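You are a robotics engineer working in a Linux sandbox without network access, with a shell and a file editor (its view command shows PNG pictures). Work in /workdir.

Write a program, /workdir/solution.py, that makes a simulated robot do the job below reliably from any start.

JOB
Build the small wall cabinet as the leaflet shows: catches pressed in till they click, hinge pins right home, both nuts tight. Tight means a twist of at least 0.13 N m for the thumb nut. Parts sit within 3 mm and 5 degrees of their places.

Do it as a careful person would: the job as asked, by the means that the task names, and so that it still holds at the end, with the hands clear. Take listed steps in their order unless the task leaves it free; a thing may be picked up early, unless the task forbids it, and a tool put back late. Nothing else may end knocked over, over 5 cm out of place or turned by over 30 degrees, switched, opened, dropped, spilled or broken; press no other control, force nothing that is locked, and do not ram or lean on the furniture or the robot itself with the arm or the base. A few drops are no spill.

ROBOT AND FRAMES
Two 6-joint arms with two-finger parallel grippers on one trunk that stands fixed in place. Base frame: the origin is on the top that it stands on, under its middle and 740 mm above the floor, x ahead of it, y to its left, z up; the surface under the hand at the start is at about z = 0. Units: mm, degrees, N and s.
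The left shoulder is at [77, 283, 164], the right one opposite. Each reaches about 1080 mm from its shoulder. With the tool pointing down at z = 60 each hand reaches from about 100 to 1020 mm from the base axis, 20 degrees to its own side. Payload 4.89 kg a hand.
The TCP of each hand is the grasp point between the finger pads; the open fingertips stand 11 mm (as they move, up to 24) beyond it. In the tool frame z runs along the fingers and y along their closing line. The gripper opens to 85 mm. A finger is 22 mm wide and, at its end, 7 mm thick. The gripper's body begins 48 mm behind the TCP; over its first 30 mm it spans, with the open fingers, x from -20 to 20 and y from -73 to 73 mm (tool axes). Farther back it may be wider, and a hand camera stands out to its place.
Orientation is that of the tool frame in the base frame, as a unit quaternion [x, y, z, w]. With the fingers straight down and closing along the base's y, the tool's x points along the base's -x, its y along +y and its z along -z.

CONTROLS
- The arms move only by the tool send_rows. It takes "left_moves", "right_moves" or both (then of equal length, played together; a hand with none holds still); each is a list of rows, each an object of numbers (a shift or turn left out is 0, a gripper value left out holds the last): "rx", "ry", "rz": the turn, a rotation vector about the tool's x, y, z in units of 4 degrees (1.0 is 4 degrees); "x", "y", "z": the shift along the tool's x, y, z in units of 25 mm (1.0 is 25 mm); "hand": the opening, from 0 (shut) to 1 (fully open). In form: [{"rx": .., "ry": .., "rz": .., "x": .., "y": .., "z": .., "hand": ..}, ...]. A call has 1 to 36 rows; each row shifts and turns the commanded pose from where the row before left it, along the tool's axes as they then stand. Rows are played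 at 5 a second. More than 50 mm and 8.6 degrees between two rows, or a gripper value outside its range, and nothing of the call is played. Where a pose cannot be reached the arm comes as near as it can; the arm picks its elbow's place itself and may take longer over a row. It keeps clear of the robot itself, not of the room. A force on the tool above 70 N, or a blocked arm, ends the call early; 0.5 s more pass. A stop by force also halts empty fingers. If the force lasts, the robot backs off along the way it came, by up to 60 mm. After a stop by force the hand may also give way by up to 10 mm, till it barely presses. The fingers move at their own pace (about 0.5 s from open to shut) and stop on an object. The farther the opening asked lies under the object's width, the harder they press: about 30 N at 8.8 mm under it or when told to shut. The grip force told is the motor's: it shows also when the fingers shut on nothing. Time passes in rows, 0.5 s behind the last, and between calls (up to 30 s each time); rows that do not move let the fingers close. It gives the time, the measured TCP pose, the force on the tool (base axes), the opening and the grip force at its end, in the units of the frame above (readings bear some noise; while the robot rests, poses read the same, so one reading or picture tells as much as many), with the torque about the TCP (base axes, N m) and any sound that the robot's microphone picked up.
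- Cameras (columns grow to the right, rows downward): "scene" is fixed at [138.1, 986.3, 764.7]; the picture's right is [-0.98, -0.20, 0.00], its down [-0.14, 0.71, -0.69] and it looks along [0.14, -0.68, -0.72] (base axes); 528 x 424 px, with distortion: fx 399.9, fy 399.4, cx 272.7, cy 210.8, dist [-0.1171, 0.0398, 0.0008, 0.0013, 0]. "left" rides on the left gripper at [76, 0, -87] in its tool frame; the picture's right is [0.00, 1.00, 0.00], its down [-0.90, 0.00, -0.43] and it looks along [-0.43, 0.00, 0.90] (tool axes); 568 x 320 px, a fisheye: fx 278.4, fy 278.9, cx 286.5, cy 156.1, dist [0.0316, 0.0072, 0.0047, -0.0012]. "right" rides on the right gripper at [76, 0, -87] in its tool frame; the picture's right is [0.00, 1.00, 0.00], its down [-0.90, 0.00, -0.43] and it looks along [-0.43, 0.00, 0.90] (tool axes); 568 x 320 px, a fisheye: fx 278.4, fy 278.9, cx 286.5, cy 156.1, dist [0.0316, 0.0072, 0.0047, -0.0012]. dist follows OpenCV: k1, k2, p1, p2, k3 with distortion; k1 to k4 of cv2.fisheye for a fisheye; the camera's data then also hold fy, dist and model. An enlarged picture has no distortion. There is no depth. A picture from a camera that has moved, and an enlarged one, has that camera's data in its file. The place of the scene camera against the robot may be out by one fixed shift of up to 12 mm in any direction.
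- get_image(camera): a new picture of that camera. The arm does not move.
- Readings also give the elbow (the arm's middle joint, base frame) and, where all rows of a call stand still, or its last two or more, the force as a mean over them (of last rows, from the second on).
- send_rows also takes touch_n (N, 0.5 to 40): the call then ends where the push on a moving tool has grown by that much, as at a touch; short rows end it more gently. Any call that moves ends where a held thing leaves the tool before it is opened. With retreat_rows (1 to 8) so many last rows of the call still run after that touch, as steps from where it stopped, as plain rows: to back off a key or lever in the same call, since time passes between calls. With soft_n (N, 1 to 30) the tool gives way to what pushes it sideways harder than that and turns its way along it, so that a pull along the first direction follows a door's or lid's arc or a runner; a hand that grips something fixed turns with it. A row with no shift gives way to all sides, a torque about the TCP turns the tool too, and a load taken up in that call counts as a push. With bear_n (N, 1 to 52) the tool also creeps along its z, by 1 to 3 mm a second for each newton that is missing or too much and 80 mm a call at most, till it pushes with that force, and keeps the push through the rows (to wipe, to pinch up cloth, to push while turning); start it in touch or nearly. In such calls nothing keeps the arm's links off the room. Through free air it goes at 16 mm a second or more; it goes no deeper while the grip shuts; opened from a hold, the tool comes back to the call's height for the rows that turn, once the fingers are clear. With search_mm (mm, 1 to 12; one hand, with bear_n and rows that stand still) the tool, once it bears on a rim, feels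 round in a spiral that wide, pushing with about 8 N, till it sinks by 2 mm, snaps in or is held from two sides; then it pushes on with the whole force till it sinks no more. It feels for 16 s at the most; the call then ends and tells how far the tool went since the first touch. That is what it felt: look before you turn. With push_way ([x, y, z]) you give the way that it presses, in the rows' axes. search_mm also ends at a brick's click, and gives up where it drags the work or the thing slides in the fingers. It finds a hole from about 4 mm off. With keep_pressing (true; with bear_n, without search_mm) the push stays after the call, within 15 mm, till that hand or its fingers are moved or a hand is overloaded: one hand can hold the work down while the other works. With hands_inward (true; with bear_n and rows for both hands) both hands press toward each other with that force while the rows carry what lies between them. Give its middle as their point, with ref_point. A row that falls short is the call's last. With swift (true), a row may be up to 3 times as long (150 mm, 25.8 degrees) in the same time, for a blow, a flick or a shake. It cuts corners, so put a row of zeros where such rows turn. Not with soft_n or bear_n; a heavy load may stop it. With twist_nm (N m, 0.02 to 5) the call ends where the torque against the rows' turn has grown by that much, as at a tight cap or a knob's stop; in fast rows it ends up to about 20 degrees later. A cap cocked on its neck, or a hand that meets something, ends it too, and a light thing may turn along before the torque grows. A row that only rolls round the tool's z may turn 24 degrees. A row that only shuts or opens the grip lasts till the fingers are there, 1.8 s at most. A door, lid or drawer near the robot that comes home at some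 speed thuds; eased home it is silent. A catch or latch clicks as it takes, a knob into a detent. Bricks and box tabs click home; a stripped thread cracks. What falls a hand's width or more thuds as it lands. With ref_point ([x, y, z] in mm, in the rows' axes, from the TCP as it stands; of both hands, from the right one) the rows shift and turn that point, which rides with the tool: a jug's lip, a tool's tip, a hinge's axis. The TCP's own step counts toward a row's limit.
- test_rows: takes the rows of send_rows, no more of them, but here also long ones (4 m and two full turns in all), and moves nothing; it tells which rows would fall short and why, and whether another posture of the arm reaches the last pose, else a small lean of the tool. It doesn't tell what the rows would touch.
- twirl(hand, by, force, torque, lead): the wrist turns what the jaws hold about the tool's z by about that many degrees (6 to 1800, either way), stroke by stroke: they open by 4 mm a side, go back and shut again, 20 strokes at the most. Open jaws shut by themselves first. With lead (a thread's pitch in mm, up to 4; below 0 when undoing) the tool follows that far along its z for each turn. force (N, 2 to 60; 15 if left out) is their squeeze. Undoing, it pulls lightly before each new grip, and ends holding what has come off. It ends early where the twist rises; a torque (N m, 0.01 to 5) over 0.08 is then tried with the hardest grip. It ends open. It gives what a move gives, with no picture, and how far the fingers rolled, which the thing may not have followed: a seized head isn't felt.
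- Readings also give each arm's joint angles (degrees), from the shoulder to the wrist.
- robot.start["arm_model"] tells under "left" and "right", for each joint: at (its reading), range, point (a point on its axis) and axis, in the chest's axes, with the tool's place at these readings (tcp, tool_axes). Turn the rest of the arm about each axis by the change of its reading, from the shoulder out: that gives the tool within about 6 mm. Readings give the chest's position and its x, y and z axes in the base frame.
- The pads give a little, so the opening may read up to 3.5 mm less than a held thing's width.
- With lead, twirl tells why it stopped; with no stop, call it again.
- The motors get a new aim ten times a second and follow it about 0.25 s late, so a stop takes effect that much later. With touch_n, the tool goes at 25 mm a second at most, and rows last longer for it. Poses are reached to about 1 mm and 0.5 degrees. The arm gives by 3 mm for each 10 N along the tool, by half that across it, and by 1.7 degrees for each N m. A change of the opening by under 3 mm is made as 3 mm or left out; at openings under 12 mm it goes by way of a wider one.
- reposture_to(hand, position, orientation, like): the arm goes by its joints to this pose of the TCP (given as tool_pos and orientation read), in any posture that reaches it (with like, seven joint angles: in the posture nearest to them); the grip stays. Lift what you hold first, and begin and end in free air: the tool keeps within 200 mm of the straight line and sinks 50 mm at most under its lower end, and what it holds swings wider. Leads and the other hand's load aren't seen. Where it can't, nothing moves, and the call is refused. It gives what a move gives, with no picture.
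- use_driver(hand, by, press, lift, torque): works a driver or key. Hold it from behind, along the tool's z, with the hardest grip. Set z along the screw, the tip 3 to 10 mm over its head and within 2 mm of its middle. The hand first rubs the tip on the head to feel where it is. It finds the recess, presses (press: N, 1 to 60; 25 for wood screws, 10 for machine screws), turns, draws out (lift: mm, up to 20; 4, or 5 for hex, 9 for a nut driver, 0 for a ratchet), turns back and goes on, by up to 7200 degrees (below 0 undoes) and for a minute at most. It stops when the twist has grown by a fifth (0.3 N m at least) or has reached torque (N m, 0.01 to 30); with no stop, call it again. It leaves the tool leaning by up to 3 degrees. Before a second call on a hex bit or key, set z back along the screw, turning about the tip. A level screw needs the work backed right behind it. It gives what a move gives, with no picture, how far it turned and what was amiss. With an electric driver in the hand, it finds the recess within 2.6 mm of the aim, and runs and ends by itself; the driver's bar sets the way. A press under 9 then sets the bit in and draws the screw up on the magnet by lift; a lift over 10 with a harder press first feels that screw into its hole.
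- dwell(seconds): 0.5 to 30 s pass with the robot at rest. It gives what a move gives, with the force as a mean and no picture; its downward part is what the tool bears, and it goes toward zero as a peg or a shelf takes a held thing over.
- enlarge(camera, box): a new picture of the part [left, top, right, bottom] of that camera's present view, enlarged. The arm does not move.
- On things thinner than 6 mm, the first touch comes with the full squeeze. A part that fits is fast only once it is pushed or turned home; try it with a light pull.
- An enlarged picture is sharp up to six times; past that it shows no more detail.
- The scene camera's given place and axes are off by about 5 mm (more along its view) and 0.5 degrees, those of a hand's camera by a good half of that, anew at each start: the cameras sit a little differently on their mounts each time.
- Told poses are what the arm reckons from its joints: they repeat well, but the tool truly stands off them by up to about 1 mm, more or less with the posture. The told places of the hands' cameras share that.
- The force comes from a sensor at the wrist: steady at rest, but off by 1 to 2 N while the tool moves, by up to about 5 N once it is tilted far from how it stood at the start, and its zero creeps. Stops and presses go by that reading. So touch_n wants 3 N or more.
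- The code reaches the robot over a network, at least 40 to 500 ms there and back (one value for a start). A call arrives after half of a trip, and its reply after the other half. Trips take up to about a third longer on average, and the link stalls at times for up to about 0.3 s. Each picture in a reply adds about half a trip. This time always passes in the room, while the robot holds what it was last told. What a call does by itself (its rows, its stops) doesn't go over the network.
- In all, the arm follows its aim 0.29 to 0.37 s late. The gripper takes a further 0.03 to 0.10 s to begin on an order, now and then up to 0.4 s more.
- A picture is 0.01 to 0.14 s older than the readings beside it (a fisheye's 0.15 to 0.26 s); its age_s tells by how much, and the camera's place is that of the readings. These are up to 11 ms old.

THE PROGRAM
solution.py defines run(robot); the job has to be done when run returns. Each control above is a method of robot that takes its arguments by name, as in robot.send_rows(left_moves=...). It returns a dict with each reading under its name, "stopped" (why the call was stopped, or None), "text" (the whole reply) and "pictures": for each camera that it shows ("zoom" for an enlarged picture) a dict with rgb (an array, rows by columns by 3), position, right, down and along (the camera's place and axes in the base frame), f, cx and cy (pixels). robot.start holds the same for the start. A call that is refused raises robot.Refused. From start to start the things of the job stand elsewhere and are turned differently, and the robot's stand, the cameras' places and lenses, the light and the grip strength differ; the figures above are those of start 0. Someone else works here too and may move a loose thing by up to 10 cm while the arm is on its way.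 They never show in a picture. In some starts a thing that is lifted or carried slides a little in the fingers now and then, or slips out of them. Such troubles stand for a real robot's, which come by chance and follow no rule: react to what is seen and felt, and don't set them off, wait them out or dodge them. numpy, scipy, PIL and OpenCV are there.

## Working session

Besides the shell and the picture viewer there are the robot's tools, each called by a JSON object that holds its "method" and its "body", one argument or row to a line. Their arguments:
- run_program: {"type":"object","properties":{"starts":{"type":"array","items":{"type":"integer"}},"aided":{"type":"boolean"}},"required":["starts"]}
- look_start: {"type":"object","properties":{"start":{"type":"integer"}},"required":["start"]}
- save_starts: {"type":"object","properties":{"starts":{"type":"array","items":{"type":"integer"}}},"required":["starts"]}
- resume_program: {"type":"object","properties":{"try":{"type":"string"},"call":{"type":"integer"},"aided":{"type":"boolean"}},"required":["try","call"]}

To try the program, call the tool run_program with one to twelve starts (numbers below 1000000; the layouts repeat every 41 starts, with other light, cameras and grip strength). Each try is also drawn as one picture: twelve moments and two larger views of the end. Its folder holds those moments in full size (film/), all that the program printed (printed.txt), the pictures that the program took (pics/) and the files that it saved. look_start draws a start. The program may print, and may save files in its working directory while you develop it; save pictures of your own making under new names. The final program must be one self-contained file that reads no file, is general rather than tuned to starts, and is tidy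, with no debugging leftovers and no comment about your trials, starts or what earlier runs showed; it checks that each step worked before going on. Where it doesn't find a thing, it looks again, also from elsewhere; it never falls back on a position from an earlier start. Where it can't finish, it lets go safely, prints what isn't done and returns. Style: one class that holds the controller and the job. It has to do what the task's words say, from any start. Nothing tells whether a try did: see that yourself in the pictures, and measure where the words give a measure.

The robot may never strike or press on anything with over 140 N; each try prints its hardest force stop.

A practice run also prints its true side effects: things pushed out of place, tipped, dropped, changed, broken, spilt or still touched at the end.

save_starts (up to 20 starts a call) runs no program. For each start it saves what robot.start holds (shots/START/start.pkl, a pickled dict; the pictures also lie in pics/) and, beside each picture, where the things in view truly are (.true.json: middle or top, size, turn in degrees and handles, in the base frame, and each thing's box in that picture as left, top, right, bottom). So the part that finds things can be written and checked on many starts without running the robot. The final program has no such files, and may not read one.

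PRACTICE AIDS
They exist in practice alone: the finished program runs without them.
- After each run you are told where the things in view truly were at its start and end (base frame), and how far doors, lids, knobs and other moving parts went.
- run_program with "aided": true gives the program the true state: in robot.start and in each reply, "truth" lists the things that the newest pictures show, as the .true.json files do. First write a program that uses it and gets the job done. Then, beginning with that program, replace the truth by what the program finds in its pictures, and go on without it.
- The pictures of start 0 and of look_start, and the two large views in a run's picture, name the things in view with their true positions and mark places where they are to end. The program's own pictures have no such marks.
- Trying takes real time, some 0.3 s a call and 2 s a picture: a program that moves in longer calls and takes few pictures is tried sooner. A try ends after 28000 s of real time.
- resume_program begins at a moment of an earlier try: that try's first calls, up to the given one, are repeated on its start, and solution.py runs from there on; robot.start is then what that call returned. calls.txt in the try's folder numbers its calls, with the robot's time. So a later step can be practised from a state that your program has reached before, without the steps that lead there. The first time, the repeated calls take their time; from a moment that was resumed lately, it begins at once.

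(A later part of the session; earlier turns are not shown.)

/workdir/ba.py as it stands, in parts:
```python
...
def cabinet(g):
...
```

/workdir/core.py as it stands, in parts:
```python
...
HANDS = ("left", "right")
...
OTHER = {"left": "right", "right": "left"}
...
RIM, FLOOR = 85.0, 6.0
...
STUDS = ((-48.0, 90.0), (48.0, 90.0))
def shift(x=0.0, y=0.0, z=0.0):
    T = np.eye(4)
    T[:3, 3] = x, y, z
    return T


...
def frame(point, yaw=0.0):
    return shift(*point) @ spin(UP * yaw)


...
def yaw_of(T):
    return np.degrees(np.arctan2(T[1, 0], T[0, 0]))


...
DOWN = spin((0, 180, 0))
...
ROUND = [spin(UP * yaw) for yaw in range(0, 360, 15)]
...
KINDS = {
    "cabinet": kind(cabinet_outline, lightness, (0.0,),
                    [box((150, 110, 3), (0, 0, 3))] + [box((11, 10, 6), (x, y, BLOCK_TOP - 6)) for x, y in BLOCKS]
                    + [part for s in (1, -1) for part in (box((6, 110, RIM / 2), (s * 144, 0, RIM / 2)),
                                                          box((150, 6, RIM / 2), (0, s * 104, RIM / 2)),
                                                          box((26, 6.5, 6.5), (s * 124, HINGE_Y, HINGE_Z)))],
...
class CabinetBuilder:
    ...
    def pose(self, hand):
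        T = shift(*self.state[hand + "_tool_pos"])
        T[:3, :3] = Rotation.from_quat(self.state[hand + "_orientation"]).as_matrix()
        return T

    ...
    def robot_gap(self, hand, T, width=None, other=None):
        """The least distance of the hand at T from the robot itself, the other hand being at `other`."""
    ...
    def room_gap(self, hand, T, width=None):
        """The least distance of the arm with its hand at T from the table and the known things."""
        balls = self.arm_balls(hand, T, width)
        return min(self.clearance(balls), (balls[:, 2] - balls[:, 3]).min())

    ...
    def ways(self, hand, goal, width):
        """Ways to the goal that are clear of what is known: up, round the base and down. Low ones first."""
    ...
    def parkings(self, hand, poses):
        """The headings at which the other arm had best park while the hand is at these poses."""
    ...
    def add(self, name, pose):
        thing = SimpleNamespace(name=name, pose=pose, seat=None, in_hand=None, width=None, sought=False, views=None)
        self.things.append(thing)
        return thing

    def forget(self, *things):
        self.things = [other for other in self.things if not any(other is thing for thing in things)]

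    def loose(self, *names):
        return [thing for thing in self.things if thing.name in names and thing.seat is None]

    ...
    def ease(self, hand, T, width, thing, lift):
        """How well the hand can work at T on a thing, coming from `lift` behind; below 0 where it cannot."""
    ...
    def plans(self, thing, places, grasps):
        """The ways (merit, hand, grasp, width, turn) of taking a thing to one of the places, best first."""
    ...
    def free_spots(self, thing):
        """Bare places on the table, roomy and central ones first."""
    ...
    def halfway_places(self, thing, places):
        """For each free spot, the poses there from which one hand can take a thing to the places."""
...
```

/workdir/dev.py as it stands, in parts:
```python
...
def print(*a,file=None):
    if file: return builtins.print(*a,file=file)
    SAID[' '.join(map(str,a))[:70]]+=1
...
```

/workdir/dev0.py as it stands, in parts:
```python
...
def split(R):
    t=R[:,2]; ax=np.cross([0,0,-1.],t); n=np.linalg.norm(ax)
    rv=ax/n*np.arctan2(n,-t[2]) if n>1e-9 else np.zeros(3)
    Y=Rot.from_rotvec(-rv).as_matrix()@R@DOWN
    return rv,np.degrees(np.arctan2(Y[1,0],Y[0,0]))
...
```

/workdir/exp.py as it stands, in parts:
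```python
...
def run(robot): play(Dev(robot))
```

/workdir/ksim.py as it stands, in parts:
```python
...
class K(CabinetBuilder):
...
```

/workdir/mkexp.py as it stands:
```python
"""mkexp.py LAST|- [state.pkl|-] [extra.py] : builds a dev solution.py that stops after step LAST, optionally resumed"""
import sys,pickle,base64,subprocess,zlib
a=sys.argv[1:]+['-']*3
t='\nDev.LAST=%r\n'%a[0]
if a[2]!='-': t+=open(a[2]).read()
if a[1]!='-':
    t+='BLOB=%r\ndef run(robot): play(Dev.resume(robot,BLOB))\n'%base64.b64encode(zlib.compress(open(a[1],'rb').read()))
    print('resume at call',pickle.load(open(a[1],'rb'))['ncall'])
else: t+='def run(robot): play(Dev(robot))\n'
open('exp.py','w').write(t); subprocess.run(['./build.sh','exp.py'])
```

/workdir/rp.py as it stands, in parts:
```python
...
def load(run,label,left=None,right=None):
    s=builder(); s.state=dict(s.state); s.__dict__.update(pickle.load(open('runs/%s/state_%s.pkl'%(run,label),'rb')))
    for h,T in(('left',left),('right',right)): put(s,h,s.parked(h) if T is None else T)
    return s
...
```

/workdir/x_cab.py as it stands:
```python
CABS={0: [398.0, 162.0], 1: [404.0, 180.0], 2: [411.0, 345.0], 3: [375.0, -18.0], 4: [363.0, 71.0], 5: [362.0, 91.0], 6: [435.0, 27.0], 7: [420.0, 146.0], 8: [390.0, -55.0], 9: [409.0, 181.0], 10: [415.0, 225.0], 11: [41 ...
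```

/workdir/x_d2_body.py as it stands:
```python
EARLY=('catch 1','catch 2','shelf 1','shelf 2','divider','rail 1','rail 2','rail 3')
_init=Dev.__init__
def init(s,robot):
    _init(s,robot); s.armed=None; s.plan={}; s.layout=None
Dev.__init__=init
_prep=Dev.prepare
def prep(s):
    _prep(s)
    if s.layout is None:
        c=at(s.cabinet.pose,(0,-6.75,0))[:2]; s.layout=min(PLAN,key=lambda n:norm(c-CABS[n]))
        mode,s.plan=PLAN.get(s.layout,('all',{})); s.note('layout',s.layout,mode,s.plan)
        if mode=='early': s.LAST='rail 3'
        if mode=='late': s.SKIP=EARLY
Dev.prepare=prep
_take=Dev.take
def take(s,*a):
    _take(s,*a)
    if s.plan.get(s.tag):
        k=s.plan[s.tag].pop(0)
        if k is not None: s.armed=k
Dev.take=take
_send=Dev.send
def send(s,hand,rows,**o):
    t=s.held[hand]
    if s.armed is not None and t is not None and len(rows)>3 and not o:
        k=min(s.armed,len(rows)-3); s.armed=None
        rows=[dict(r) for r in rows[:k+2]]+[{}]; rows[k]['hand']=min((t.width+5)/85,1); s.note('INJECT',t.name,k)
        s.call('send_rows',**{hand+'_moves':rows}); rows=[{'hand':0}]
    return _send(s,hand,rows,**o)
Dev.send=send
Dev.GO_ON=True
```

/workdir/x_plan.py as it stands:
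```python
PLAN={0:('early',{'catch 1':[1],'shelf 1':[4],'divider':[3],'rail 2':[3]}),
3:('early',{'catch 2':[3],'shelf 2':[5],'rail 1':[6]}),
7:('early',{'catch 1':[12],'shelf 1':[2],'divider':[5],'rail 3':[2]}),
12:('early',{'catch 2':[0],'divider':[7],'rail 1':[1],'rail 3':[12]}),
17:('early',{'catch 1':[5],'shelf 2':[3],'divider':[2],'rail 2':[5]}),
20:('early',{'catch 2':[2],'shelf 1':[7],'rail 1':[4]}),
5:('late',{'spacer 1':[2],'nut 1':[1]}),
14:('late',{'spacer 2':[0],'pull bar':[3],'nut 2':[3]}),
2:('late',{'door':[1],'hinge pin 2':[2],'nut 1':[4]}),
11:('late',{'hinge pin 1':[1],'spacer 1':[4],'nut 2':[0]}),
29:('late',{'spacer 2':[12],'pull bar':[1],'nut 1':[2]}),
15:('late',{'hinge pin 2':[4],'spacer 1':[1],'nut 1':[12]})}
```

```bash
cd /workdir; cat build.sh; mkdir -p /tmp/old; cat src_bak_032/[1-8]*.py > /tmp/old/core.py; cp ksim.py off.py layouts.pkl /tmp/old/; (cd /tmp/old; OMP_NUM_THREADS=1 timeout 300 python3 ksim.py 3); python3 - <<'EOF'
import pickle
L=pickle.load(open('/workdir/layouts.pkl','rb'))
print(sorted([(t['centre'][:2],n,t['name'][:3]) for n in range(30) for t in L[n] if t['name'].split()[-1] in('nut','spacer','catch') and t['centre'][0]<150]))
EOF
```

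```text
#!/bin/bash
cd /workdir
if [ -n "$1" ]; then cat src/[1-8]*.py dev.py $1 > solution.py; else cat src/*.py > solution.py; fi
cat src/[1-8]*.py > core.py
python3 -c "import ast;ast.parse(open('solution.py').read())"
3 FAIL 86s t0/41 r1568 scL lcR12 lcL50 scL shL shR diL raR raR raR doR piR piL spR !spacer 2:no hand can bring the spacer!
[([40.0, 168.0], 4, 'mag'), ([43.0, 97.0], 14, 'spa'), ([50.0, 99.0], 29, 'spa'), ([60.0, 222.0], 5, 'mag'), ([62.0, 245.0], 4, 'thu'), ([68.0, 193.0], 14, 'mag'), ([71.0, 123.0], 13, 'spa'), ([78.0, 4.0], 23, 'mag'), ([79.0, 251.0], 11, 'spa'), ([81.0, -9.0], 29, 'mag'), ([88.0, 240.0], 22, 'mag'), ([92.0, -30.0], 16, 'thu'), ([94.0, 94.0], 11, 'spa'), ([95.0, 90.0], 23, 'mag'), ([96.0, 273.0], 10, 'mag'), ([99.0, 120.0], 15, 'mag'), ([101.0, -135.0], 8, 'mag'), ([102.0, 176.0], 6, 'thu'), ([103.0, 70.0], 9, 'mag'), ([103.0, 202.0], 25, 'thu'), ([105.0, 163.0], 15, 'mag'), ([107.0, 99.0], 6, 'mag'), ([107.0, 136.0], 29, 'mag'), ([107.0, 196.0], 13, 'mag'), ([108.0, 239.0], 12, 'thu'), ([109.0, 164.0], 0, 'spa'), ([111.0, -169.0], 16, 'spa'), ([111.0, 90.0], 26, 'thu'), ([112.0, 148.0], 14, 'thu'), ([112.0, 151.0], 25, 'mag'), ([113.0, 138.0], 4, 'mag'), ([114.0, -14.0], 23, 'spa'), ([115.0, 79.0], 8, 'thu'), ([115.0, 101.0], 7, 'mag'), ([115.0, 121.0], 16, 'spa'), ([116.0, 43.0], 5, 'thu'), ([118.0, 44.0], 7, 'spa'), ([118.0, 189.0], 5, 'mag'), ([121.0, -124.0], 16, 'mag'), ([121.0, -45.0], 6, 'thu'), ([124.0, 39.0], 26, 'mag'), ([124.0, 191.0], 7, 'mag'), ([126.0, -59.0], 24, 'spa'), ([127.0, 167.0], 10, 'spa'), ([128.0, 198.0], 28, 'mag'), ([128.0, 233.0], 20, 'thu'), ([129.0, 227.0], 11, 'mag'), ([130.0, 142.0], 9, 'spa'), ([130.0, 204.0], 18, 'thu'), ([130.0, 280.0], 11, 'mag'), ([131.0, 30.0], 20, 'mag'), ([131.0, 116.0], 21,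 'mag'), ([131.0, 247.0], 9, 'thu'), ([132.0, -185.0], 24, 'mag'), ([132.0, 263.0], 0, 'thu'), ([133.0, 192.0], 17, 'thu'), ([134.0, -34.0], 8, 'spa'), ([137.0, 70.0], 19, 'mag'), ([137.0, 143.0], 17, 'spa'), ([138.0, 243.0], 21, 'thu'), ([139.0, 307.0], 15, 'thu'), ([141.0, 22.0], 18, 'mag'), ([141.0, 206.0], 0, 'mag'), ([142.0, 30.0], 22, 'thu'), ([143.0, 10.0], 19, 'thu'), ([144.0, -243.0], 24, 'spa'), ([144.0, 186.0], 21, 'mag'), ([145.0, 358.0], 18, 'spa'), ([146.0, 86.0], 22, 'spa'), ([148.0, 228.0], 22, 'mag'), ([148.0, 374.0], 17, 'mag'), ([149.0, 319.0], 18, 'mag')]
```

```bash
cd /workdir; cat > t.py <<'EOF'
from ksim import *
s=K(3)
for t in s.loose('door','shelf','divider','rail','pin','standing catch','lying catch'): s.forget(t)
d=s.add('door',s.cabinet.pose@shift(z=85)); d.seat=shift(z=85)
sp=s.loose('spacer')[1]; s.forget(s.loose('spacer')[0]); sort=KINDS['spacer']
print(yaw_of(s.cabinet.pose))
for stud in STUDS:
    places=[s.cabinet.pose@frame((*stud,RIM+22))@S for S in ROUND]
    print(places[0][:3,3])
    for h in HANDS:
        print(h,'there',np.array([s.ease(h,p@sort.grasps[0][0],20,sp,70) for p in places]).round())
        print(h,'here',np.array([max(s.ease(h,sp.pose@S@g,25,sp,100) for S in ROUND) for g,w in sort.grasps+list(sort.makeshift)]).round())
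    print(np.array(s.free_spots(sp))[:,:2].tolist())
    print([len(p) for p in s.halfway_places(sp,places)])
EOF
python3 t.py
```

```text
-92.99999999999999
[474.13  24.87 107.  ]
left there [408. 407. 407. 407. 407. 407. 408. 407. 407. 406. 404. 403. 403. 401. 399. 398. -inf 398. 400. 400. 401. 403. 404. 405.]
left here [-inf 417. 409. 420. 413. 408. 400. 394. 385. 382. -inf]
right there [402. 403. 403. 405. 406. 407. 408. 407. 407. 407. 407. 407. 408. 406. 405. 404. 402. 401. 401. 399. 397. 397. 398. 400.]
right here [444. 432. 432. 420. 420. 408. 408. 394. 388. 382. -inf]
[[355.0, 225.0], [405.0, 200.0], [130.0, 250.0], [180.0, 275.0], [230.0, -275.0], [130.0, -275.0], [180.0, -300.0], [480.0, 200.0], [205.0, 325.0], [305.0, 200.0], [230.0, -350.0], [130.0, -25.0]]
[8, 8, 8, 8, 8, 8, 8, 8, 8, 8, 8, 8]
[469.11 -71.   107.  ]
left there [408. 407. 407. 407. 407. 407. 408. 407. 406. 405. 404. 403. 403. 400. 399. 398. -inf 399. 401. 401. 402. 404. 404. 406.]
left here [-inf 417. 409. 420. 413. 408. 400. 394. 385. 382. -inf]
right there [403. 403. 404. 406. 407. 407. 408. 407. 407. 407. 407. 407. 408. 406. 404. 403. 401. 401. 400. 398. -inf 398. 399. 401.]
right here [444. 432. 432. 420. 420. 408. 408. 394. 388. 382. -inf]
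[[355.0, 225.0], [405.0, 200.0], [130.0, 250.0], [180.0, 275.0], [230.0, -275.0], [130.0, -275.0], [180.0, -300.0], [480.0, 200.0], [205.0, 325.0], [305.0, 200.0], [230.0, -350.0], [130.0, -25.0]]
[8, 8, 8, 8, 8, 8, 8, 8, 8, 8, 8, 8]
```

```bash
cd /workdir; cat > t.py <<'EOF'
from ksim import *
class K2(K):
    def steps(s):
        for a in super().steps():
            if a[0] in('door','spacer 1','spacer 2'): yield a
    def go(s,h,g,then=(),**k):
        r=super().go(h,g,then,**k)
        if not r:
            s.fails=getattr(s,'fails',0)+1
            print('nogo',h,g[:3,3].round(),g[:3,2].round(1),round(yaw_of(g@DOWN)),'from',s.pose(h)[:3,3].round(),'other',s.pose(OTHER[h])[:3,3].round(),'gap',round(s.robot_gap(h,g,25)),'room',round(s.room_gap(h,g,25)),len(list(islice(s.ways(h,g,25),4))),s.parkings(h,(g,*then)))
            if s.fails>8: raise SystemExit
        return r
s=K2(3); print([(t.name,t.pose[:3,3].round()) for t in s.things if t.name in('pin','strip','nut','spacer','door')]); s.run(); print(s.out)
EOF
python3 t.py
```

```text
[('door', array([398., 401.,  30.])), ('spacer', array([ 206., -130.,   10.])), ('pin', array([190., 152.,  24.])), ('pin', array([ 190., -170.,   24.])), ('strip', array([190.,  -9.,   0.])), ('nut', array([ 92., 107.,   8.])), ('nut', array([278., 262.,   8.])), ('spacer', array([ 94., 195.,  10.]))]
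spacer 2: no hand can bring the spacer
spacer 2: no hand can bring the spacer
spacer 2: no hand can bring the spacer
spacer 2: no hand can bring the spacer
spacer 2: no hand can bring the spacer
spacer 2: no hand can bring the spacer
spacer 2: no hand can bring the spacer
spacer 2: no hand can bring the spacer
spacer 2: no hand can bring the spacer
spacer 2: no hand can bring the spacer
Not done: spacer 2
['doR', 'spR', '!spacer 2:no hand can bring the spacer!', '!spacer 2:no hand can bring the spacer!', '!spacer 2:no hand can bring the spacer!', '!spacer 2:no hand can bring the spacer!', '!spacer 2:no hand can bring the spacer!', '!spacer 2:no hand can bring the spacer!', '!spacer 2:no hand can bring the spacer!', '!spacer 2:no hand can bring the spacer!', '!spacer 2:no hand can bring the spacer!', '!spacer 2:no hand can bring the spacer!']
```

```bash
cd /workdir; cat > t.py <<'EOF'
from ksim import *
class K2(K):
    def steps(s):
        for a in super().steps():
            if a[0] in('door','spacer 1'): yield a
s=K2(3); s.run(); print([(t.name,t.pose[:3,3].round()) for t in s.things if t.name in('pin','strip','nut','spacer','door')])
sp,=s.loose('spacer'); sort=KINDS['spacer']
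places=[s.cabinet.pose@frame((*STUDS[1],RIM+22))@S for S in ROUND]
for h in HANDS:
    print(h,'there',np.array([s.ease(h,p@sort.grasps[0][0],20,sp,70) for p in places]).round())
    print(h,'here',np.array([max(s.ease(h,sp.pose@S@g,25,sp,100) for S in ROUND) for g,w in sort.grasps+list(sort.makeshift)]).round())
print(len(s.plans(sp,places,sort.grasps)),[len(p) for p in s.halfway_places(sp,places)])
EOF
python3 t.py
```

```text
The cabinet is built.
[('door', array([382., -18.,  85.])), ('spacer', array([ 206., -130.,   10.])), ('pin', array([190., 152.,  24.])), ('pin', array([ 190., -170.,   24.])), ('strip', array([190.,  -9.,   0.])), ('nut', array([ 92., 107.,   8.])), ('nut', array([278., 262.,   8.])), ('spacer', array([474.,  25., 107.]))]
left there [408. 407. 407. 407. 407. 407. 408. 407. 406. 405. 404. 403. 403. 400. 399. 398. -inf 399. 401. 401. 402. 404. 404. 406.]
left here [-inf -inf -inf -inf -inf -inf -inf -inf -inf -inf -inf]
right there [403. 403. 404. 406. 407. 407. 408. 407. 407. 407. 407. 407. 408. 406. 404. 403. 401. 401. 400. 398. -inf 398. 399. 401.]
right here [-inf -inf -inf -inf -inf -inf -inf -inf -inf -inf -inf]
0 [8, 8, 8, 8, 8, 8, 8, 8, 8, 8, 8, 8]
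```

```bash
cd /workdir; cat x_cab.py x_plan.py x_d2_body.py > x_d2.py; python3 mkexp.py - - x_d2.py; python3 -c "import solution"
```

```text
(no output)
```

{"method": "run_program", "body": {
  "starts": [246,249,253,258,263,266,251,260,248,257,275,261],
  "aided": true
}}

```text
start 246: the program ran to its end; ended at 551 s after 261 calls; force stops 0; side effects: none; picture: runs/033_start246/film.png
truly, at the start (base frame, mm): small cabinet middle [398.0, 162.0, 46.0], turned -98.0 degrees; slotted shelf middle [392.0, -97.0, 42.0], turned 5.0 degrees; slotted shelf middle [395.0, -131.0, 42.0], turned 5.0 degrees; long divider middle [389.0, -62.0, 35.0], turned 5.0 degrees; guard rail middle [398.0, -167.0, 22.0], turned -85.0 degrees; guard rail middle [401.0, -202.0, 22.0], turned -85.0 degrees; guard rail middle [404.0, -236.0, 22.0], turned -85.0 degrees; small cabinet door middle [376.0, 544.0, 51.0], turned 172.0 degrees; hinge pin middle [221.0, 335.0, 24.0], turned 14.0 degrees; spacer middle [109.0, 164.0, 10.0], turned 66.0 degrees; hinge pin middle [216.0, 14.0, 24.0], turned 164.0 degrees; spacer middle [192.0, -186.0, 10.0], turned 131.0 degrees; pull bar middle [366.0, -319.0, 4.0], turned -7.0 degrees; magnet catch middle [141.0, 206.0, 7.0], turned 116.0 degrees; thumb nut middle [132.0, 263.0, 9.0], turned 129.0 degrees; magnet catch middle [219.0, 156.0, 12.0], turned -91.0 degrees
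truly, at the end (base frame, mm): small cabinet middle [398.0, 162.0, 46.0], turned -98.0 degrees; slotted shelf middle [411.0, 207.0, 42.0], turned -8.0 degrees; slotted shelf middle [395.0, -131.0, 42.0], turned 5.0 degrees; long divider middle [389.0, -62.0, 35.0], turned 5.0 degrees; guard rail middle [398.0, -167.0, 22.0], turned -85.0 degrees; guard rail middle [401.0, -202.0, 22.0], turned -85.0 degrees; guard rail middle [404.0, -236.0, 22.0], turned -85.0 degrees; small cabinet door middle [376.0, 544.0, 51.0], turned 172.0 degrees; hinge pin middle [221.0, 335.0, 24.0], turned 7.0 degrees; spacer middle [109.0, 164.0, 10.0], turned 66.0 degrees; hinge pin middle [216.0, 14.0, 24.0], turned 172.0 degrees; spacer middle [192.0, -186.0, 10.0], turned 131.0 degrees; pull bar middle [366.0, -319.0, 4.0], turned -7.0 degrees; magnet catch middle [477.0, 38.0, 73.0], turned 171.0 degrees; thumb nut middle [132.0, 263.0, 9.0], turned 129.0 degrees; magnet catch middle [501.0, 224.0, 73.0], turned -37.0 degrees
catch 1: the standing catch slipped out of the fingers; shelf 1: the shelf slipped out of the fingers; CRASH shelf 2

start 249: the program ran to its end; ended at 569 s after 255 calls; force stops 0; side effects: none; picture: runs/033_start249/film.png
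truly, at the start (base frame, mm): small cabinet middle [375.0, -18.0, 46.0], turned -93.0 degrees; slotted shelf middle [405.0, -274.0, 42.0], turned -6.0 degrees; slotted shelf middle [401.0, -309.0, 42.0], turned -6.0 degrees; long divider middle [408.0, -239.0, 35.0], turned -6.0 degrees; guard rail middle [397.0, -344.0, 22.0], turned -96.0 degrees; guard rail middle [393.0, -379.0, 22.0], turned -96.0 degrees; guard rail middle [389.0, -414.0, 22.0], turned -96.0 degrees; small cabinet door middle [401.0, 407.0, 51.0], turned 154.0 degrees; hinge pin middle [158.0, 194.0, 24.0], turned 16.0 degrees; hinge pin middle [162.0, -127.0, 24.0], turned 165.0 degrees; spacer middle [206.0, -130.0, 10.0], turned 110.0 degrees; pull bar middle [343.0, -464.0, 10.0], turned 13.0 degrees; magnet catch middle [219.0, 145.0, 7.0], turned -72.0 degrees; thumb nut middle [63.0, 122.0, 9.0], turned 103.0 degrees; magnet catch middle [160.0, 15.0, 12.0], turned -89.0 degrees; thumb nut middle [137.0, -234.0, 9.0], turned 140.0 degrees
truly, at the end (base frame, mm): small cabinet middle [376.0, -18.0, 46.0], turned -93.0 degrees; slotted shelf middle [385.0, 28.0, 42.0], turned -3.0 degrees; slotted shelf middle [409.0, -255.0, 48.0], turned -6.0 degrees; long divider middle [409.0, -238.0, 35.0], turned -6.0 degrees; guard rail middle [397.0, -344.0, 22.0], turned -96.0 degrees; guard rail middle [393.0, -379.0, 22.0], turned -96.0 degrees; guard rail middle [389.0, -414.0, 22.0], turned -96.0 degrees; small cabinet door middle [401.0, 407.0, 51.0], turned 154.0 degrees; hinge pin middle [158.0, 194.0, 24.0], turned 16.0 degrees; hinge pin middle [162.0, -127.0, 24.0], turned 166.0 degrees; spacer middle [206.0, -130.0, 10.0], turned 110.0 degrees; pull bar middle [343.0, -464.0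, 10.0], turned 13.0 degrees; magnet catch middle [474.0, 52.0, 73.0], turned -168.0 degrees; thumb nut middle [63.0, 122.0, 9.0], turned 103.0 degrees; magnet catch middle [465.0, -135.0, 73.0], turned -92.0 degrees; thumb nut middle [137.0, -234.0, 9.0], turned 140.0 degrees
catch 2: the grip missed the lying catch; catch 2: the lying catch slipped out of the fingers; shelf 2: the shelf slipped out of the fingers; shelf 2: no hand can bring the shelf*9; SKIPPED shelf 2; CRASH divider

start 253: the program ran to its end; ended at 768 s after 300 calls; force stops 0; side effects: none; picture: runs/033_start253/film.png
truly, at the start (base frame, mm): small cabinet middle [420.0, 146.0, 46.0], turned -79.0 degrees; slotted shelf middle [382.0, -143.0, 42.0], turned -19.0 degrees; slotted shelf middle [371.0, -176.0, 42.0], turned -19.0 degrees; long divider middle [393.0, -110.0, 35.0], turned -19.0 degrees; guard rail middle [360.0, -209.0, 22.0], turned -109.0 degrees; guard rail middle [348.0, -243.0, 22.0], turned -109.0 degrees; guard rail middle [337.0, -276.0, 22.0], turned -109.0 degrees; small cabinet door middle [460.0, 539.0, 51.0], turned 168.0 degrees; hinge pin middle [215.0, 333.0, 24.0], turned 15.0 degrees; spacer middle [165.0, 297.0, 10.0], turned -109.0 degrees; hinge pin middle [215.0, 11.0, 24.0], turned 165.0 degrees; spacer middle [118.0, 44.0, 10.0], turned -170.0 degrees; pull bar middle [327.0, -356.0, 4.0], turned -6.0 degrees; magnet catch middle [115.0, 101.0, 7.0], turned -131.0 degrees; thumb nut middle [80.0, 266.0, 9.0], turned 28.0 degrees; magnet catch middle [124.0, 191.0, 7.0], turned 105.0 degrees
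truly, at the end (base frame, mm): small cabinet middle [421.0, 146.0, 46.0], turned -79.0 degrees; slotted shelf middle [462.0, -76.0, 6.0], turned -13.0 degrees; slotted shelf middle [372.0, -173.0, 42.0], turned -19.0 degrees; long divider middle [394.0, -108.0, 35.0], turned -19.0 degrees; guard rail middle [359.0, -208.0, 22.0], turned -109.0 degrees; guard rail middle [348.0, -241.0, 22.0], turned -109.0 degrees; guard rail middle [336.0, -274.0, 22.0], turned -109.0 degrees; small cabinet door middle [460.0, 539.0, 51.0], turned 168.0 degrees; hinge pin middle [215.0, 333.0, 24.0], turned 15.0 degrees; spacer middle [165.0, 297.0, 10.0], turned -109.0 degrees; hinge pin middle [215.0, 11.0, 24.0], turned 165.0 degrees; spacer middle [118.0, 44.0, 10.0], turned -170.0 degrees; pull bar middle [327.0, -356.0, 4.0], turned -6.0 degrees; magnet catch middle [535.0, 52.0, 73.0], turned -171.0 degrees; thumb nut middle [80.0, 266.0, 9.0], turned 28.0 degrees; magnet catch middle [500.0, 237.0, 73.0], turned 116.0 degrees
catch 1: the lying catch slipped out of the fingers; catch 1: the grip missed the lying catch; catch 2: the grip missed the lying catch*2; shelf 1: the shelf slipped out of the fingers; shelf 1: no hand can take the fallen shelf*9; SKIPPED shelf 1; CRASH shelf 2

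start 258: the program ran to its end; ended at 1021 s after 447 calls; force stops 0; side effects: none; picture: runs/033_start258/film.png
truly, at the start (base frame, mm): small cabinet middle [408.0, 117.0, 46.0], turned -88.0 degrees; slotted shelf middle [345.0, -192.0, 42.0], turned 20.0 degrees; slotted shelf middle [358.0, -225.0, 42.0], turned 20.0 degrees; long divider middle [333.0, -160.0, 35.0], turned 20.0 degrees; guard rail middle [370.0, -258.0, 22.0], turned -70.0 degrees; guard rail middle [382.0, -291.0, 22.0], turned -70.0 degrees; guard rail middle [394.0, -324.0, 22.0], turned -70.0 degrees; small cabinet door middle [447.0, 510.0, 51.0], turned -160.0 degrees; hinge pin middle [231.0, 285.0, 24.0], turned 17.0 degrees; spacer middle [358.0, 303.0, 10.0], turned 82.0 degrees; hinge pin middle [244.0, -36.0, 24.0], turned 167.0 degrees; spacer middle [168.0, 144.0, 10.0], turned 2.0 degrees; pull bar middle [406.0, -356.0, 22.0], turned 20.0 degrees; magnet catch middle [237.0, 143.0, 12.0], turned -88.0 degrees; thumb nut middle [108.0, 239.0, 9.0], turned 78.0 degrees; magnet catch middle [150.0, 202.0, 7.0], turned 47.0 degrees
truly, at the end (base frame, mm): small cabinet middle [407.0, 114.0, 46.0], turned -88.0 degrees; slotted shelf middle [413.0, 160.0, 42.0], turned 2.0 degrees; slotted shelf middle [416.0, 68.0, 42.0], turned 2.0 degrees; long divider middle [414.0, 113.0, 35.0], turned 92.0 degrees; guard rail middle [370.0, -259.0, 22.0], turned -70.0 degrees; guard rail middle [411.0, 222.0, 74.0], turned 92.0 degrees; guard rail middle [394.0, -324.0, 22.0], turned -70.0 degrees; small cabinet door middle [447.0, 510.0, 51.0], turned -160.0 degrees; hinge pin middle [231.0, 285.0, 24.0], turned 179.0 degrees; spacer middle [358.0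, 303.0, 10.0], turned 82.0 degrees; hinge pin middle [244.0, -36.0, 24.0], turned 11.0 degrees; spacer middle [168.0, 144.0, 10.0], turned 2.0 degrees; pull bar middle [406.0, -356.0, 22.0], turned 20.0 degrees; magnet catch middle [505.0, 4.0, 73.0], turned -86.0 degrees; thumb nut middle [108.0, 239.0, 9.0], turned 78.0 degrees; magnet catch middle [500.0, 192.0, 73.0], turned -154.0 degrees
catch 2: the lying catch slipped out of the fingers; divider: the divider slipped out of the fingers; divider: the divider did not go in; rail 1: the rail slipped out of the fingers; CRASH rail 2

start 263: the program ran to its end; ended at 303 s after 139 calls; force stops 0; side effects: none; picture: runs/033_start263/film.png
truly, at the start (base frame, mm): small cabinet middle [437.0, 191.0, 46.0], turned -91.0 degrees; slotted shelf middle [407.0, -57.0, 42.0], turned -6.0 degrees; slotted shelf middle [404.0, -92.0, 42.0], turned -6.0 degrees; long divider middle [411.0, -23.0, 35.0], turned -6.0 degrees; guard rail middle [400.0, -127.0, 22.0], turned -96.0 degrees; guard rail middle [396.0, -162.0, 22.0], turned -96.0 degrees; guard rail middle [392.0, -197.0, 22.0], turned -96.0 degrees; small cabinet door middle [388.0, 534.0, 51.0], turned 173.0 degrees; hinge pin middle [215.0, 333.0, 24.0], turned 15.0 degrees; spacer middle [137.0, 143.0, 10.0], turned -150.0 degrees; hinge pin middle [215.0, 11.0, 24.0], turned 165.0 degrees; spacer middle [219.0, -134.0, 10.0], turned 80.0 degrees; pull bar middle [438.0, -267.0, 4.0], turned -4.0 degrees; magnet catch middle [148.0, 374.0, 7.0], turned -147.0 degrees; thumb nut middle [133.0, 192.0, 9.0], turned -165.0 degrees; magnet catch middle [215.0, 154.0, 12.0], turned -90.0 degrees
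truly, at the end (base frame, mm): small cabinet middle [437.0, 191.0, 46.0], turned -91.0 degrees; slotted shelf middle [407.0, -57.0, 42.0], turned -6.0 degrees; slotted shelf middle [404.0, -92.0, 42.0], turned -6.0 degrees; long divider middle [411.0, -23.0, 35.0], turned -6.0 degrees; guard rail middle [400.0, -127.0, 22.0], turned -96.0 degrees; guard rail middle [396.0, -162.0, 22.0], turned -96.0 degrees; guard rail middle [392.0, -197.0, 22.0], turned -96.0 degrees; small cabinet door middle [388.0, 534.0, 51.0], turned 173.0 degrees; hinge pin middle [215.0, 333.0, 24.0], turned 15.0 degrees; spacer middle [137.0, 143.0, 10.0], turned -150.0 degrees; hinge pin middle [215.0, 11.0, 24.0], turned 165.0 degrees; spacer middle [219.0, -134.0, 10.0], turned 80.0 degrees; pull bar middle [438.0, -267.0, 4.0], turned -4.0 degrees; magnet catch middle [148.0, 374.0, 7.0], turned -147.0 degrees; thumb nut middle [133.0, 192.0, 9.0], turned -165.0 degrees; magnet catch middle [421.0, 125.0, 16.0], turned -100.0 degrees
catch 1: the standing catch slipped out of the fingers; catch 1: the upturned catch was not where it had been seen; catch 1: the lying catch was not where it had been seen; catch 1: no hand can bring the standing catch*7; SKIPPED catch 1; CRASH catch 2

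start 266: the program ran to its end; ended at 828 s after 380 calls; force stops 0; side effects: none; picture: runs/033_start266/film.png
truly, at the start (base frame, mm): small cabinet middle [413.0, 197.0, 46.0], turned -74.0 degrees; slotted shelf middle [444.0, -131.0, 42.0], turned 9.0 degrees; slotted shelf middle [449.0, -165.0, 42.0], turned 9.0 degrees; long divider middle [438.0, -96.0, 35.0], turned 9.0 degrees; guard rail middle [455.0, -200.0, 22.0], turned -81.0 degrees; guard rail middle [460.0, -235.0, 22.0], turned -81.0 degrees; guard rail middle [466.0, -269.0, 22.0], turned -81.0 degrees; small cabinet door middle [321.0, 521.0, 51.0], turned -175.0 degrees; hinge pin middle [215.0, 333.0, 24.0], turned 15.0 degrees; spacer middle [175.0, 268.0, 10.0], turned -157.0 degrees; hinge pin middle [215.0, 11.0, 24.0], turned 165.0 degrees; spacer middle [451.0, -42.0, 10.0], turned 171.0 degrees; pull bar middle [471.0, -304.0, 22.0], turned 9.0 degrees; magnet catch middle [215.0, 190.0, 12.0], turned -90.0 degrees; thumb nut middle [128.0, 233.0, 9.0], turned 90.0 degrees; magnet catch middle [131.0, 30.0, 7.0], turned 42.0 degrees
truly, at the end (base frame, mm): small cabinet middle [414.0, 198.0, 46.0], turned -74.0 degrees; slotted shelf middle [409.0, 244.0, 42.0], turned -163.0 degrees; slotted shelf middle [449.0, -165.0, 42.0], turned 9.0 degrees; long divider middle [438.0, -96.0, 35.0], turned 9.0 degrees; guard rail middle [455.0, -200.0, 22.0], turned -81.0 degrees; guard rail middle [460.0, -235.0, 22.0], turned -81.0 degrees; guard rail middle [466.0, -269.0, 22.0], turned -81.0 degrees; small cabinet door middle [321.0, 521.0, 51.0], turned -175.0 degrees; hinge pin middle [215.0, 333.0, 24.0], turned 15.0 degrees; spacer middle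 [175.0, 268.0, 10.0], turned -157.0 degrees; hinge pin middle [215.0, 11.0, 24.0], turned 165.0 degrees; spacer middle [451.0, -42.0, 10.0], turned 171.0 degrees; pull bar middle [471.0, -304.0, 22.0], turned 9.0 degrees; magnet catch middle [537.0, 116.0, 73.0], turned -89.0 degrees; thumb nut middle [128.0, 233.0, 9.0], turned 90.0 degrees; magnet catch middle [484.0, 296.0, 73.0], turned 152.0 degrees
catch 2: the lying catch slipped out of the fingers*2; catch 2: the standing catch slipped out of the fingers; shelf 1: the shelf slipped out of the fingers; shelf 1: the grip missed the fallen shelf; CRASH shelf 2

start 251: the program ran to its end; ended at 1513 s after 465 calls; force stops 0; side effects: none; picture: runs/033_start251/film.png
truly, at the start (base frame, mm): small cabinet middle [362.0, 91.0, 46.0], turned 4.0 degrees; slotted shelf middle [315.0, -105.0, 42.0], turned 0.0 degrees; slotted shelf middle [315.0, -140.0, 42.0], turned 0.0 degrees; long divider middle [315.0, -70.0, 35.0], turned 0.0 degrees; guard rail middle [315.0, -175.0, 22.0], turned -90.0 degrees; guard rail middle [315.0, -210.0, 22.0], turned -90.0 degrees; guard rail middle [315.0, -245.0, 22.0], turned -90.0 degrees; small cabinet door middle [415.0, 540.0, 51.0], turned 172.0 degrees; hinge pin middle [165.0, 333.0, 24.0], turned 15.0 degrees; spacer middle [76.0, 165.0, 10.0], turned 49.0 degrees; hinge pin middle [165.0, 11.0, 24.0], turned 165.0 degrees; spacer middle [51.0, 69.0, 10.0], turned 162.0 degrees; pull bar middle [273.0, -329.0, 4.0], turned -167.0 degrees; magnet catch middle [60.0, 222.0, 7.0], turned 75.0 degrees; thumb nut middle [316.0, 320.0, 9.0], turned 3.0 degrees; magnet catch middle [118.0, 189.0, 7.0], turned 76.0 degrees
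truly, at the end (base frame, mm): small cabinet middle [347.0, 93.0, 46.0], turned 4.0 degrees; slotted shelf middle [315.0, -105.0, 42.0], turned 0.0 degrees; slotted shelf middle [315.0, -140.0, 42.0], turned 0.0 degrees; long divider middle [315.0, -70.0, 35.0], turned 0.0 degrees; guard rail middle [315.0, -175.0, 22.0], turned -90.0 degrees; guard rail middle [315.0, -210.0, 22.0], turned -90.0 degrees; guard rail middle [315.0, -245.0, 22.0], turned -90.0 degrees; small cabinet door middle [347.0, 94.0, 106.0], turned 4.0 degrees; hinge pin middle [489.0, -8.0, 85.0], turned -80.0 degrees; hinge pin middle [220.0, -25.0, 85.0], turned 93.0 degrees; pull bar middle [341.0, 190.0, 121.0], turned 3.0 degrees; magnet catch middle [60.0, 222.0, 7.0], turned 75.0 degrees; thumb nut middle [293.0, 187.0, 133.0], turned -82.0 degrees; magnet catch middle [118.0, 189.0, 7.0], turned 76.0 degrees; thumb nut middle [388.0, 193.0, 133.0], turned 180.0 degrees; red jam jar middle [290.0, -605.0, 40.0], turned -90.0 degrees
spacer 1: the spacer slipped out of the fingers; nut 1: the nut slipped out of the fingers; The cabinet is built.

start 260: the program ran to its end; ended at 1768 s after 1104 calls; force stops 0; side effects: none; picture: runs/033_start260/film.png
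truly, at the start (base frame, mm): small cabinet middle [357.0, 109.0, 46.0], turned 179.0 degrees; slotted shelf middle [238.0, -121.0, 42.0], turned -2.0 degrees; slotted shelf middle [237.0, -156.0, 42.0], turned -2.0 degrees; long divider middle [239.0, -86.0, 35.0], turned -2.0 degrees; guard rail middle [236.0, -191.0, 22.0], turned -92.0 degrees; guard rail middle [234.0, -226.0, 22.0], turned -92.0 degrees; guard rail middle [233.0, -261.0, 22.0], turned -92.0 degrees; small cabinet door middle [366.0, 533.0, 51.0], turned 177.0 degrees; hinge pin middle [165.0, 333.0, 24.0], turned 15.0 degrees; spacer middle [292.0, 343.0, 10.0], turned -178.0 degrees; hinge pin middle [165.0, 11.0, 24.0], turned 165.0 degrees; spacer middle [43.0, 97.0, 10.0], turned 132.0 degrees; pull bar middle [259.0, -328.0, 4.0], turned -178.0 degrees; magnet catch middle [165.0, 190.0, 12.0], turned -90.0 degrees; thumb nut middle [112.0, 148.0, 9.0], turned 71.0 degrees; magnet catch middle [68.0, 193.0, 7.0], turned 59.0 degrees
truly, at the end (base frame, mm): small cabinet middle [322.0, 101.0, 46.0], turned -178.0 degrees; slotted shelf middle [238.0, -121.0, 42.0], turned -2.0 degrees; slotted shelf middle [237.0, -156.0, 42.0], turned -2.0 degrees; long divider middle [239.0, -86.0, 35.0], turned -2.0 degrees; guard rail middle [236.0, -192.0, 22.0], turned -92.0 degrees; guard rail middle [234.0, -227.0, 22.0], turned -92.0 degrees; guard rail middle [233.0, -262.0, 22.0], turned -92.0 degrees; small cabinet door middle [316.0, 101.0, 111.0], turned -174.0 degrees; hinge pin middle [437.0, 228.0, 5.0], turned 103.0 degrees; spacer middle [480.0, -126.0, 10.0], turned 156.0 degrees; hinge pin middle [155.0, 8.0, 24.0], turned -179.0 degrees; spacer middle [43.0, 97.0, 10.0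], turned 132.0 degrees; pull bar middle [281.0, -301.0, 22.0], turned -172.0 degrees; magnet catch middle [149.0, 187.0, 12.0], turned -88.0 degrees; thumb nut middle [455.0, -200.0, 9.0], turned 68.0 degrees; magnet catch middle [68.0, 193.0, 7.0], turned 59.0 degrees
door: the cabinet was not found*10; SKIPPED door; hinge pin 1: the pin did not go home; hinge pin 1: the cabinet was not found; hinge pin 2: no hand can bring the pin*10; SKIPPED hinge pin 2; spacer 1: the cabinet could not be measured*10; SKIPPED spacer 1; spacer 2: the spacer slipped out of the fingers; spacer 2: the cabinet could not be measured*9; SKIPPED spacer 2; pull bar: the bar slipped out of the fingers; pull bar: the cabinet could not be measured*9; SKIPPED pull bar; nut 1: the cabinet could not be measured*10; SKIPPED nut 1; nut 2: the nut slipped out of the fingers; nut 2: the cabinet could not be measured*9; SKIPPED nut 2; The cabinet is built.

start 248: the program ran to its end; ended at 1196 s after 444 calls; force stops 0; side effects: none; picture: runs/033_start248/film.png
truly, at the start (base frame, mm): small cabinet middle [411.0, 345.0, 46.0], turned -90.0 degrees; slotted shelf middle [417.0, 78.0, 42.0], turned 9.0 degrees; slotted shelf middle [422.0, 43.0, 42.0], turned 9.0 degrees; long divider middle [412.0, 113.0, 35.0], turned 9.0 degrees; guard rail middle [428.0, 8.0, 22.0], turned -81.0 degrees; guard rail middle [433.0, -26.0, 22.0], turned -81.0 degrees; guard rail middle [438.0, -61.0, 22.0], turned -81.0 degrees; small cabinet door middle [307.0, 731.0, 51.0], turned -174.0 degrees; hinge pin middle [215.0, 533.0, 24.0], turned 15.0 degrees; spacer middle [362.0, 535.0, 10.0], turned 68.0 degrees; hinge pin middle [215.0, 211.0, 24.0], turned 165.0 degrees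; spacer middle [324.0, 565.0, 10.0], turned -141.0 degrees; pull bar middle [187.0, 29.0, 4.0], turned 94.0 degrees; magnet catch middle [215.0, 390.0, 12.0], turned -90.0 degrees; thumb nut middle [156.0, 490.0, 9.0], turned 170.0 degrees; magnet catch middle [263.0, 408.0, 7.0], turned -102.0 degrees
truly, at the end (base frame, mm): small cabinet middle [412.0, 344.0, 46.0], turned -90.0 degrees; slotted shelf middle [417.0, 78.0, 42.0], turned 9.0 degrees; slotted shelf middle [422.0, 43.0, 42.0], turned 9.0 degrees; long divider middle [412.0, 113.0, 35.0], turned 9.0 degrees; guard rail middle [428.0, 8.0, 22.0], turned -81.0 degrees; guard rail middle [433.0, -26.0, 22.0], turned -81.0 degrees; guard rail middle [438.0, -61.0, 22.0], turned -81.0 degrees; small cabinet door middle [412.0, 344.0, 106.0], turned -90.0 degrees; hinge pin middle [301.0, 478.0, 85.0], turned -2.0 degrees; spacer middle [508.0, 392.0, 107.0], turned 124.0 degrees; hinge pin middle [302.0, 209.0, 85.0], turned 147.0 degrees; spacer middle [508.0, 296.0, 107.0], turned -169.0 degrees; pull bar middle [509.0, 344.0, 121.0], turned -90.0 degrees; magnet catch middle [215.0, 390.0, 12.0], turned -90.0 degrees; thumb nut middle [509.0, 296.0, 133.0], turned -140.0 degrees; magnet catch middle [263.0, 408.0, 7.0], turned -102.0 degrees
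door: the door slipped out of the fingers; hinge pin 2: the pin slipped out of the fingers; hinge pin 2: the pin was not where it had been seen; spacer 1: the spacer was not where it had been seen; nut 1: the nut slipped out of the fingers; The cabinet is built.

start 257: the program ran to its end; ended at 2595 s after 1085 calls; force stops 0; side effects: none; picture: runs/033_start257/film.png
truly, at the start (base frame, mm): small cabinet middle [414.0, 231.0, 46.0], turned -91.0 degrees; slotted shelf middle [420.0, -18.0, 42.0], turned 5.0 degrees; slotted shelf middle [423.0, -53.0, 42.0], turned 5.0 degrees; long divider middle [416.0, 17.0, 35.0], turned 5.0 degrees; guard rail middle [426.0, -88.0, 22.0], turned -85.0 degrees; guard rail middle [429.0, -123.0, 22.0], turned -85.0 degrees; guard rail middle [432.0, -158.0, 22.0], turned -85.0 degrees; small cabinet door middle [416.0, 650.0, 51.0], turned 167.0 degrees; hinge pin middle [216.0, 434.0, 24.0], turned 17.0 degrees; spacer middle [79.0, 251.0, 10.0], turned 159.0 degrees; hinge pin middle [223.0, 113.0, 24.0], turned 166.0 degrees; spacer middle [94.0, 94.0, 10.0], turned -148.0 degrees; pull bar middle [472.0, -220.0, 9.0], turned 160.0 degrees; magnet catch middle [130.0, 280.0, 7.0], turned -145.0 degrees; thumb nut middle [191.0, 539.0, 9.0], turned 148.0 degrees; magnet catch middle [129.0, 227.0, 7.0], turned -35.0 degrees
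truly, at the end (base frame, mm): small cabinet middle [417.0, 226.0, 46.0], turned -90.0 degrees; slotted shelf middle [420.0, -18.0, 42.0], turned 5.0 degrees; slotted shelf middle [423.0, -53.0, 42.0], turned 5.0 degrees; long divider middle [416.0, 17.0, 35.0], turned 5.0 degrees; guard rail middle [426.0, -88.0, 22.0], turned -85.0 degrees; guard rail middle [429.0, -123.0, 22.0], turned -85.0 degrees; guard rail middle [432.0, -158.0, 22.0], turned -85.0 degrees; small cabinet door middle [419.0, 221.0, 111.0], turned -87.0 degrees; hinge pin middle [307.0, 361.0, 85.0], turned 0.0 degrees; spacer middle [79.0, 251.0, 10.0], turned 159.0 degrees; hinge pin middle [178.0, -35.0, 5.0], turned -64.0 degrees; spacer middle [156.0, -125.0, 10.0], turned -158.0 degrees; pull bar middle [292.0, -187.0, 4.0], turned -60.0 degrees; magnet catch middle [130.0, 280.0, 7.0], turned -145.0 degrees; thumb nut middle [255.0, -100.0, 9.0], turned 57.0 degrees; magnet catch middle [129.0, 227.0, 7.0], turned -35.0 degrees
door: the cabinet was not found*10; SKIPPED door; hinge pin 1: the pin slipped out of the fingers; hinge pin 2: the grip missed the pin; hinge pin 2: the pin was not where it had been seen; hinge pin 2: the cabinet was not found*8; SKIPPED hinge pin 2; spacer 1: the spacer slipped out of the fingers; spacer 1: the cabinet was not found*9; SKIPPED spacer 1; spacer 2: the cabinet was not found*10; SKIPPED spacer 2; pull bar: the cabinet was not found*10; SKIPPED pull bar; nut 1: the cabinet was not found*10; SKIPPED nut 1; nut 2: the nut slipped out of the fingers; nut 2: the nut was not where it had been seen*2; nut 2: the lying nut was not where it had been seen*2; nut 2: the cabinet was not found*5; SKIPPED nut 2; The cabinet is built.

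start 275: the program ran to its end; ended at 819 s after 349 calls; force stops 0; side effects: none; picture: runs/033_start275/film.png
truly, at the start (base frame, mm): small cabinet middle [355.0, 0.0, 46.0], turned 1.0 degrees; slotted shelf middle [326.0, -200.0, 42.0], turned 3.0 degrees; slotted shelf middle [328.0, -235.0, 42.0], turned 3.0 degrees; long divider middle [324.0, -165.0, 35.0], turned 3.0 degrees; guard rail middle [330.0, -270.0, 22.0], turned -87.0 degrees; guard rail middle [331.0, -305.0, 22.0], turned -87.0 degrees; guard rail middle [333.0, -340.0, 22.0], turned -87.0 degrees; small cabinet door middle [446.0, 449.0, 51.0], turned 169.0 degrees; hinge pin middle [165.0, -88.0, 24.0], turned 165.0 degrees; spacer middle [195.0, -213.0, 10.0], turned 100.0 degrees; pull bar middle [335.0, -375.0, 22.0], turned 3.0 degrees; magnet catch middle [107.0, 136.0, 7.0], turned -27.0 degrees; thumb nut middle [374.0, 209.0, 9.0], turned 70.0 degrees; thumb nut middle [113.0, -157.0, 9.0], turned -62.0 degrees; leaflet middle [631.0, 38.0, 133.0], turned -89.0 degrees; red jam jar middle [382.0, -613.0, 40.0], turned -90.0 degrees
truly, at the end (base frame, mm): small cabinet middle [342.0, 2.0, 46.0], turned 2.0 degrees; slotted shelf middle [326.0, -200.0, 42.0], turned 3.0 degrees; slotted shelf middle [328.0, -235.0, 42.0], turned 3.0 degrees; long divider middle [324.0, -165.0, 35.0], turned 3.0 degrees; guard rail middle [330.0, -271.0, 22.0], turned -87.0 degrees; guard rail middle [331.0, -305.0, 22.0], turned -87.0 degrees; guard rail middle [339.0, -337.0, 24.0], turned -89.0 degrees; small cabinet door middle [342.0, 3.0, 106.0], turned 2.0 degrees; hinge pin middle [480.0, -104.0, 85.0], turned 91.0 degrees; hinge pin middle [211.0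, -111.0, 85.0], turned 91.0 degrees; spacer middle [346.0, -42.0, 98.0], turned -94.0 degrees; pull bar middle [339.0, 100.0, 116.0], turned 2.0 degrees; magnet catch middle [107.0, 136.0, 7.0], turned -27.0 degrees; thumb nut middle [374.0, 209.0, 9.0], turned 70.0 degrees; thumb nut middle [113.0, -157.0, 9.0], turned -62.0 degrees; leaflet middle [631.0, 38.0, 133.0], turned -89.0 degrees
spacer 2: the spacer slipped out of the fingers; spacer 2: no hand can bring the lying spacer*9; SKIPPED spacer 2; pull bar: the bar slipped out of the fingers; CRASH nut 1

start 261: the program ran to its end; ended at 408 s after 181 calls; force stops 0; side effects: none; picture: runs/033_start261/film.png
truly, at the start (base frame, mm): small cabinet middle [390.0, 160.0, 46.0], turned -90.0 degrees; slotted shelf middle [296.0, -116.0, 42.0], turned -4.0 degrees; slotted shelf middle [294.0, -151.0, 42.0], turned -4.0 degrees; long divider middle [298.0, -81.0, 35.0], turned -4.0 degrees; guard rail middle [291.0, -186.0, 22.0], turned -94.0 degrees; guard rail middle [289.0, -221.0, 22.0], turned -94.0 degrees; guard rail middle [287.0, -256.0, 22.0], turned -94.0 degrees; small cabinet door middle [408.0, 550.0, 51.0], turned -162.0 degrees; hinge pin middle [215.0, 333.0, 24.0], turned 15.0 degrees; spacer middle [286.0, -21.0, 10.0], turned 109.0 degrees; hinge pin middle [215.0, 11.0, 24.0], turned 165.0 degrees; spacer middle [408.0, 358.0, 10.0], turned 21.0 degrees; pull bar middle [220.0, -316.0, 8.0], turned -175.0 degrees; magnet catch middle [99.0, 119.0, 7.0], turned 178.0 degrees; thumb nut middle [139.0, 307.0, 9.0], turned 136.0 degrees; magnet catch middle [105.0, 163.0, 7.0], turned 158.0 degrees
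truly, at the end (base frame, mm): small cabinet middle [391.0, 160.0, 46.0], turned -90.0 degrees; slotted shelf middle [296.0, -116.0, 42.0], turned -4.0 degrees; slotted shelf middle [294.0, -151.0, 42.0], turned -4.0 degrees; long divider middle [298.0, -81.0, 35.0], turned -4.0 degrees; guard rail middle [291.0, -186.0, 22.0], turned -94.0 degrees; guard rail middle [289.0, -221.0, 22.0], turned -94.0 degrees; guard rail middle [287.0, -256.0, 22.0], turned -94.0 degrees; small cabinet door middle [390.0, 159.0, 106.0], turned -90.0 degrees; hinge pin middle [280.0, 294.0, 85.0], turned 176.0 degrees; spacer middle [286.0, -21.0, 10.0], turned 109.0 degrees; hinge pin middle [280.0, 25.0, 85.0], turned 7.0 degrees; spacer middle [408.0, 358.0, 10.0], turned 21.0 degrees; pull bar middle [220.0, -316.0, 8.0], turned -175.0 degrees; magnet catch middle [99.0, 119.0, 7.0], turned 178.0 degrees; thumb nut middle [139.0, 307.0, 9.0], turned 136.0 degrees; magnet catch middle [105.0, 163.0, 7.0], turned 158.0 degrees
hinge pin 2: the pin slipped out of the fingers; CRASH spacer 1
```

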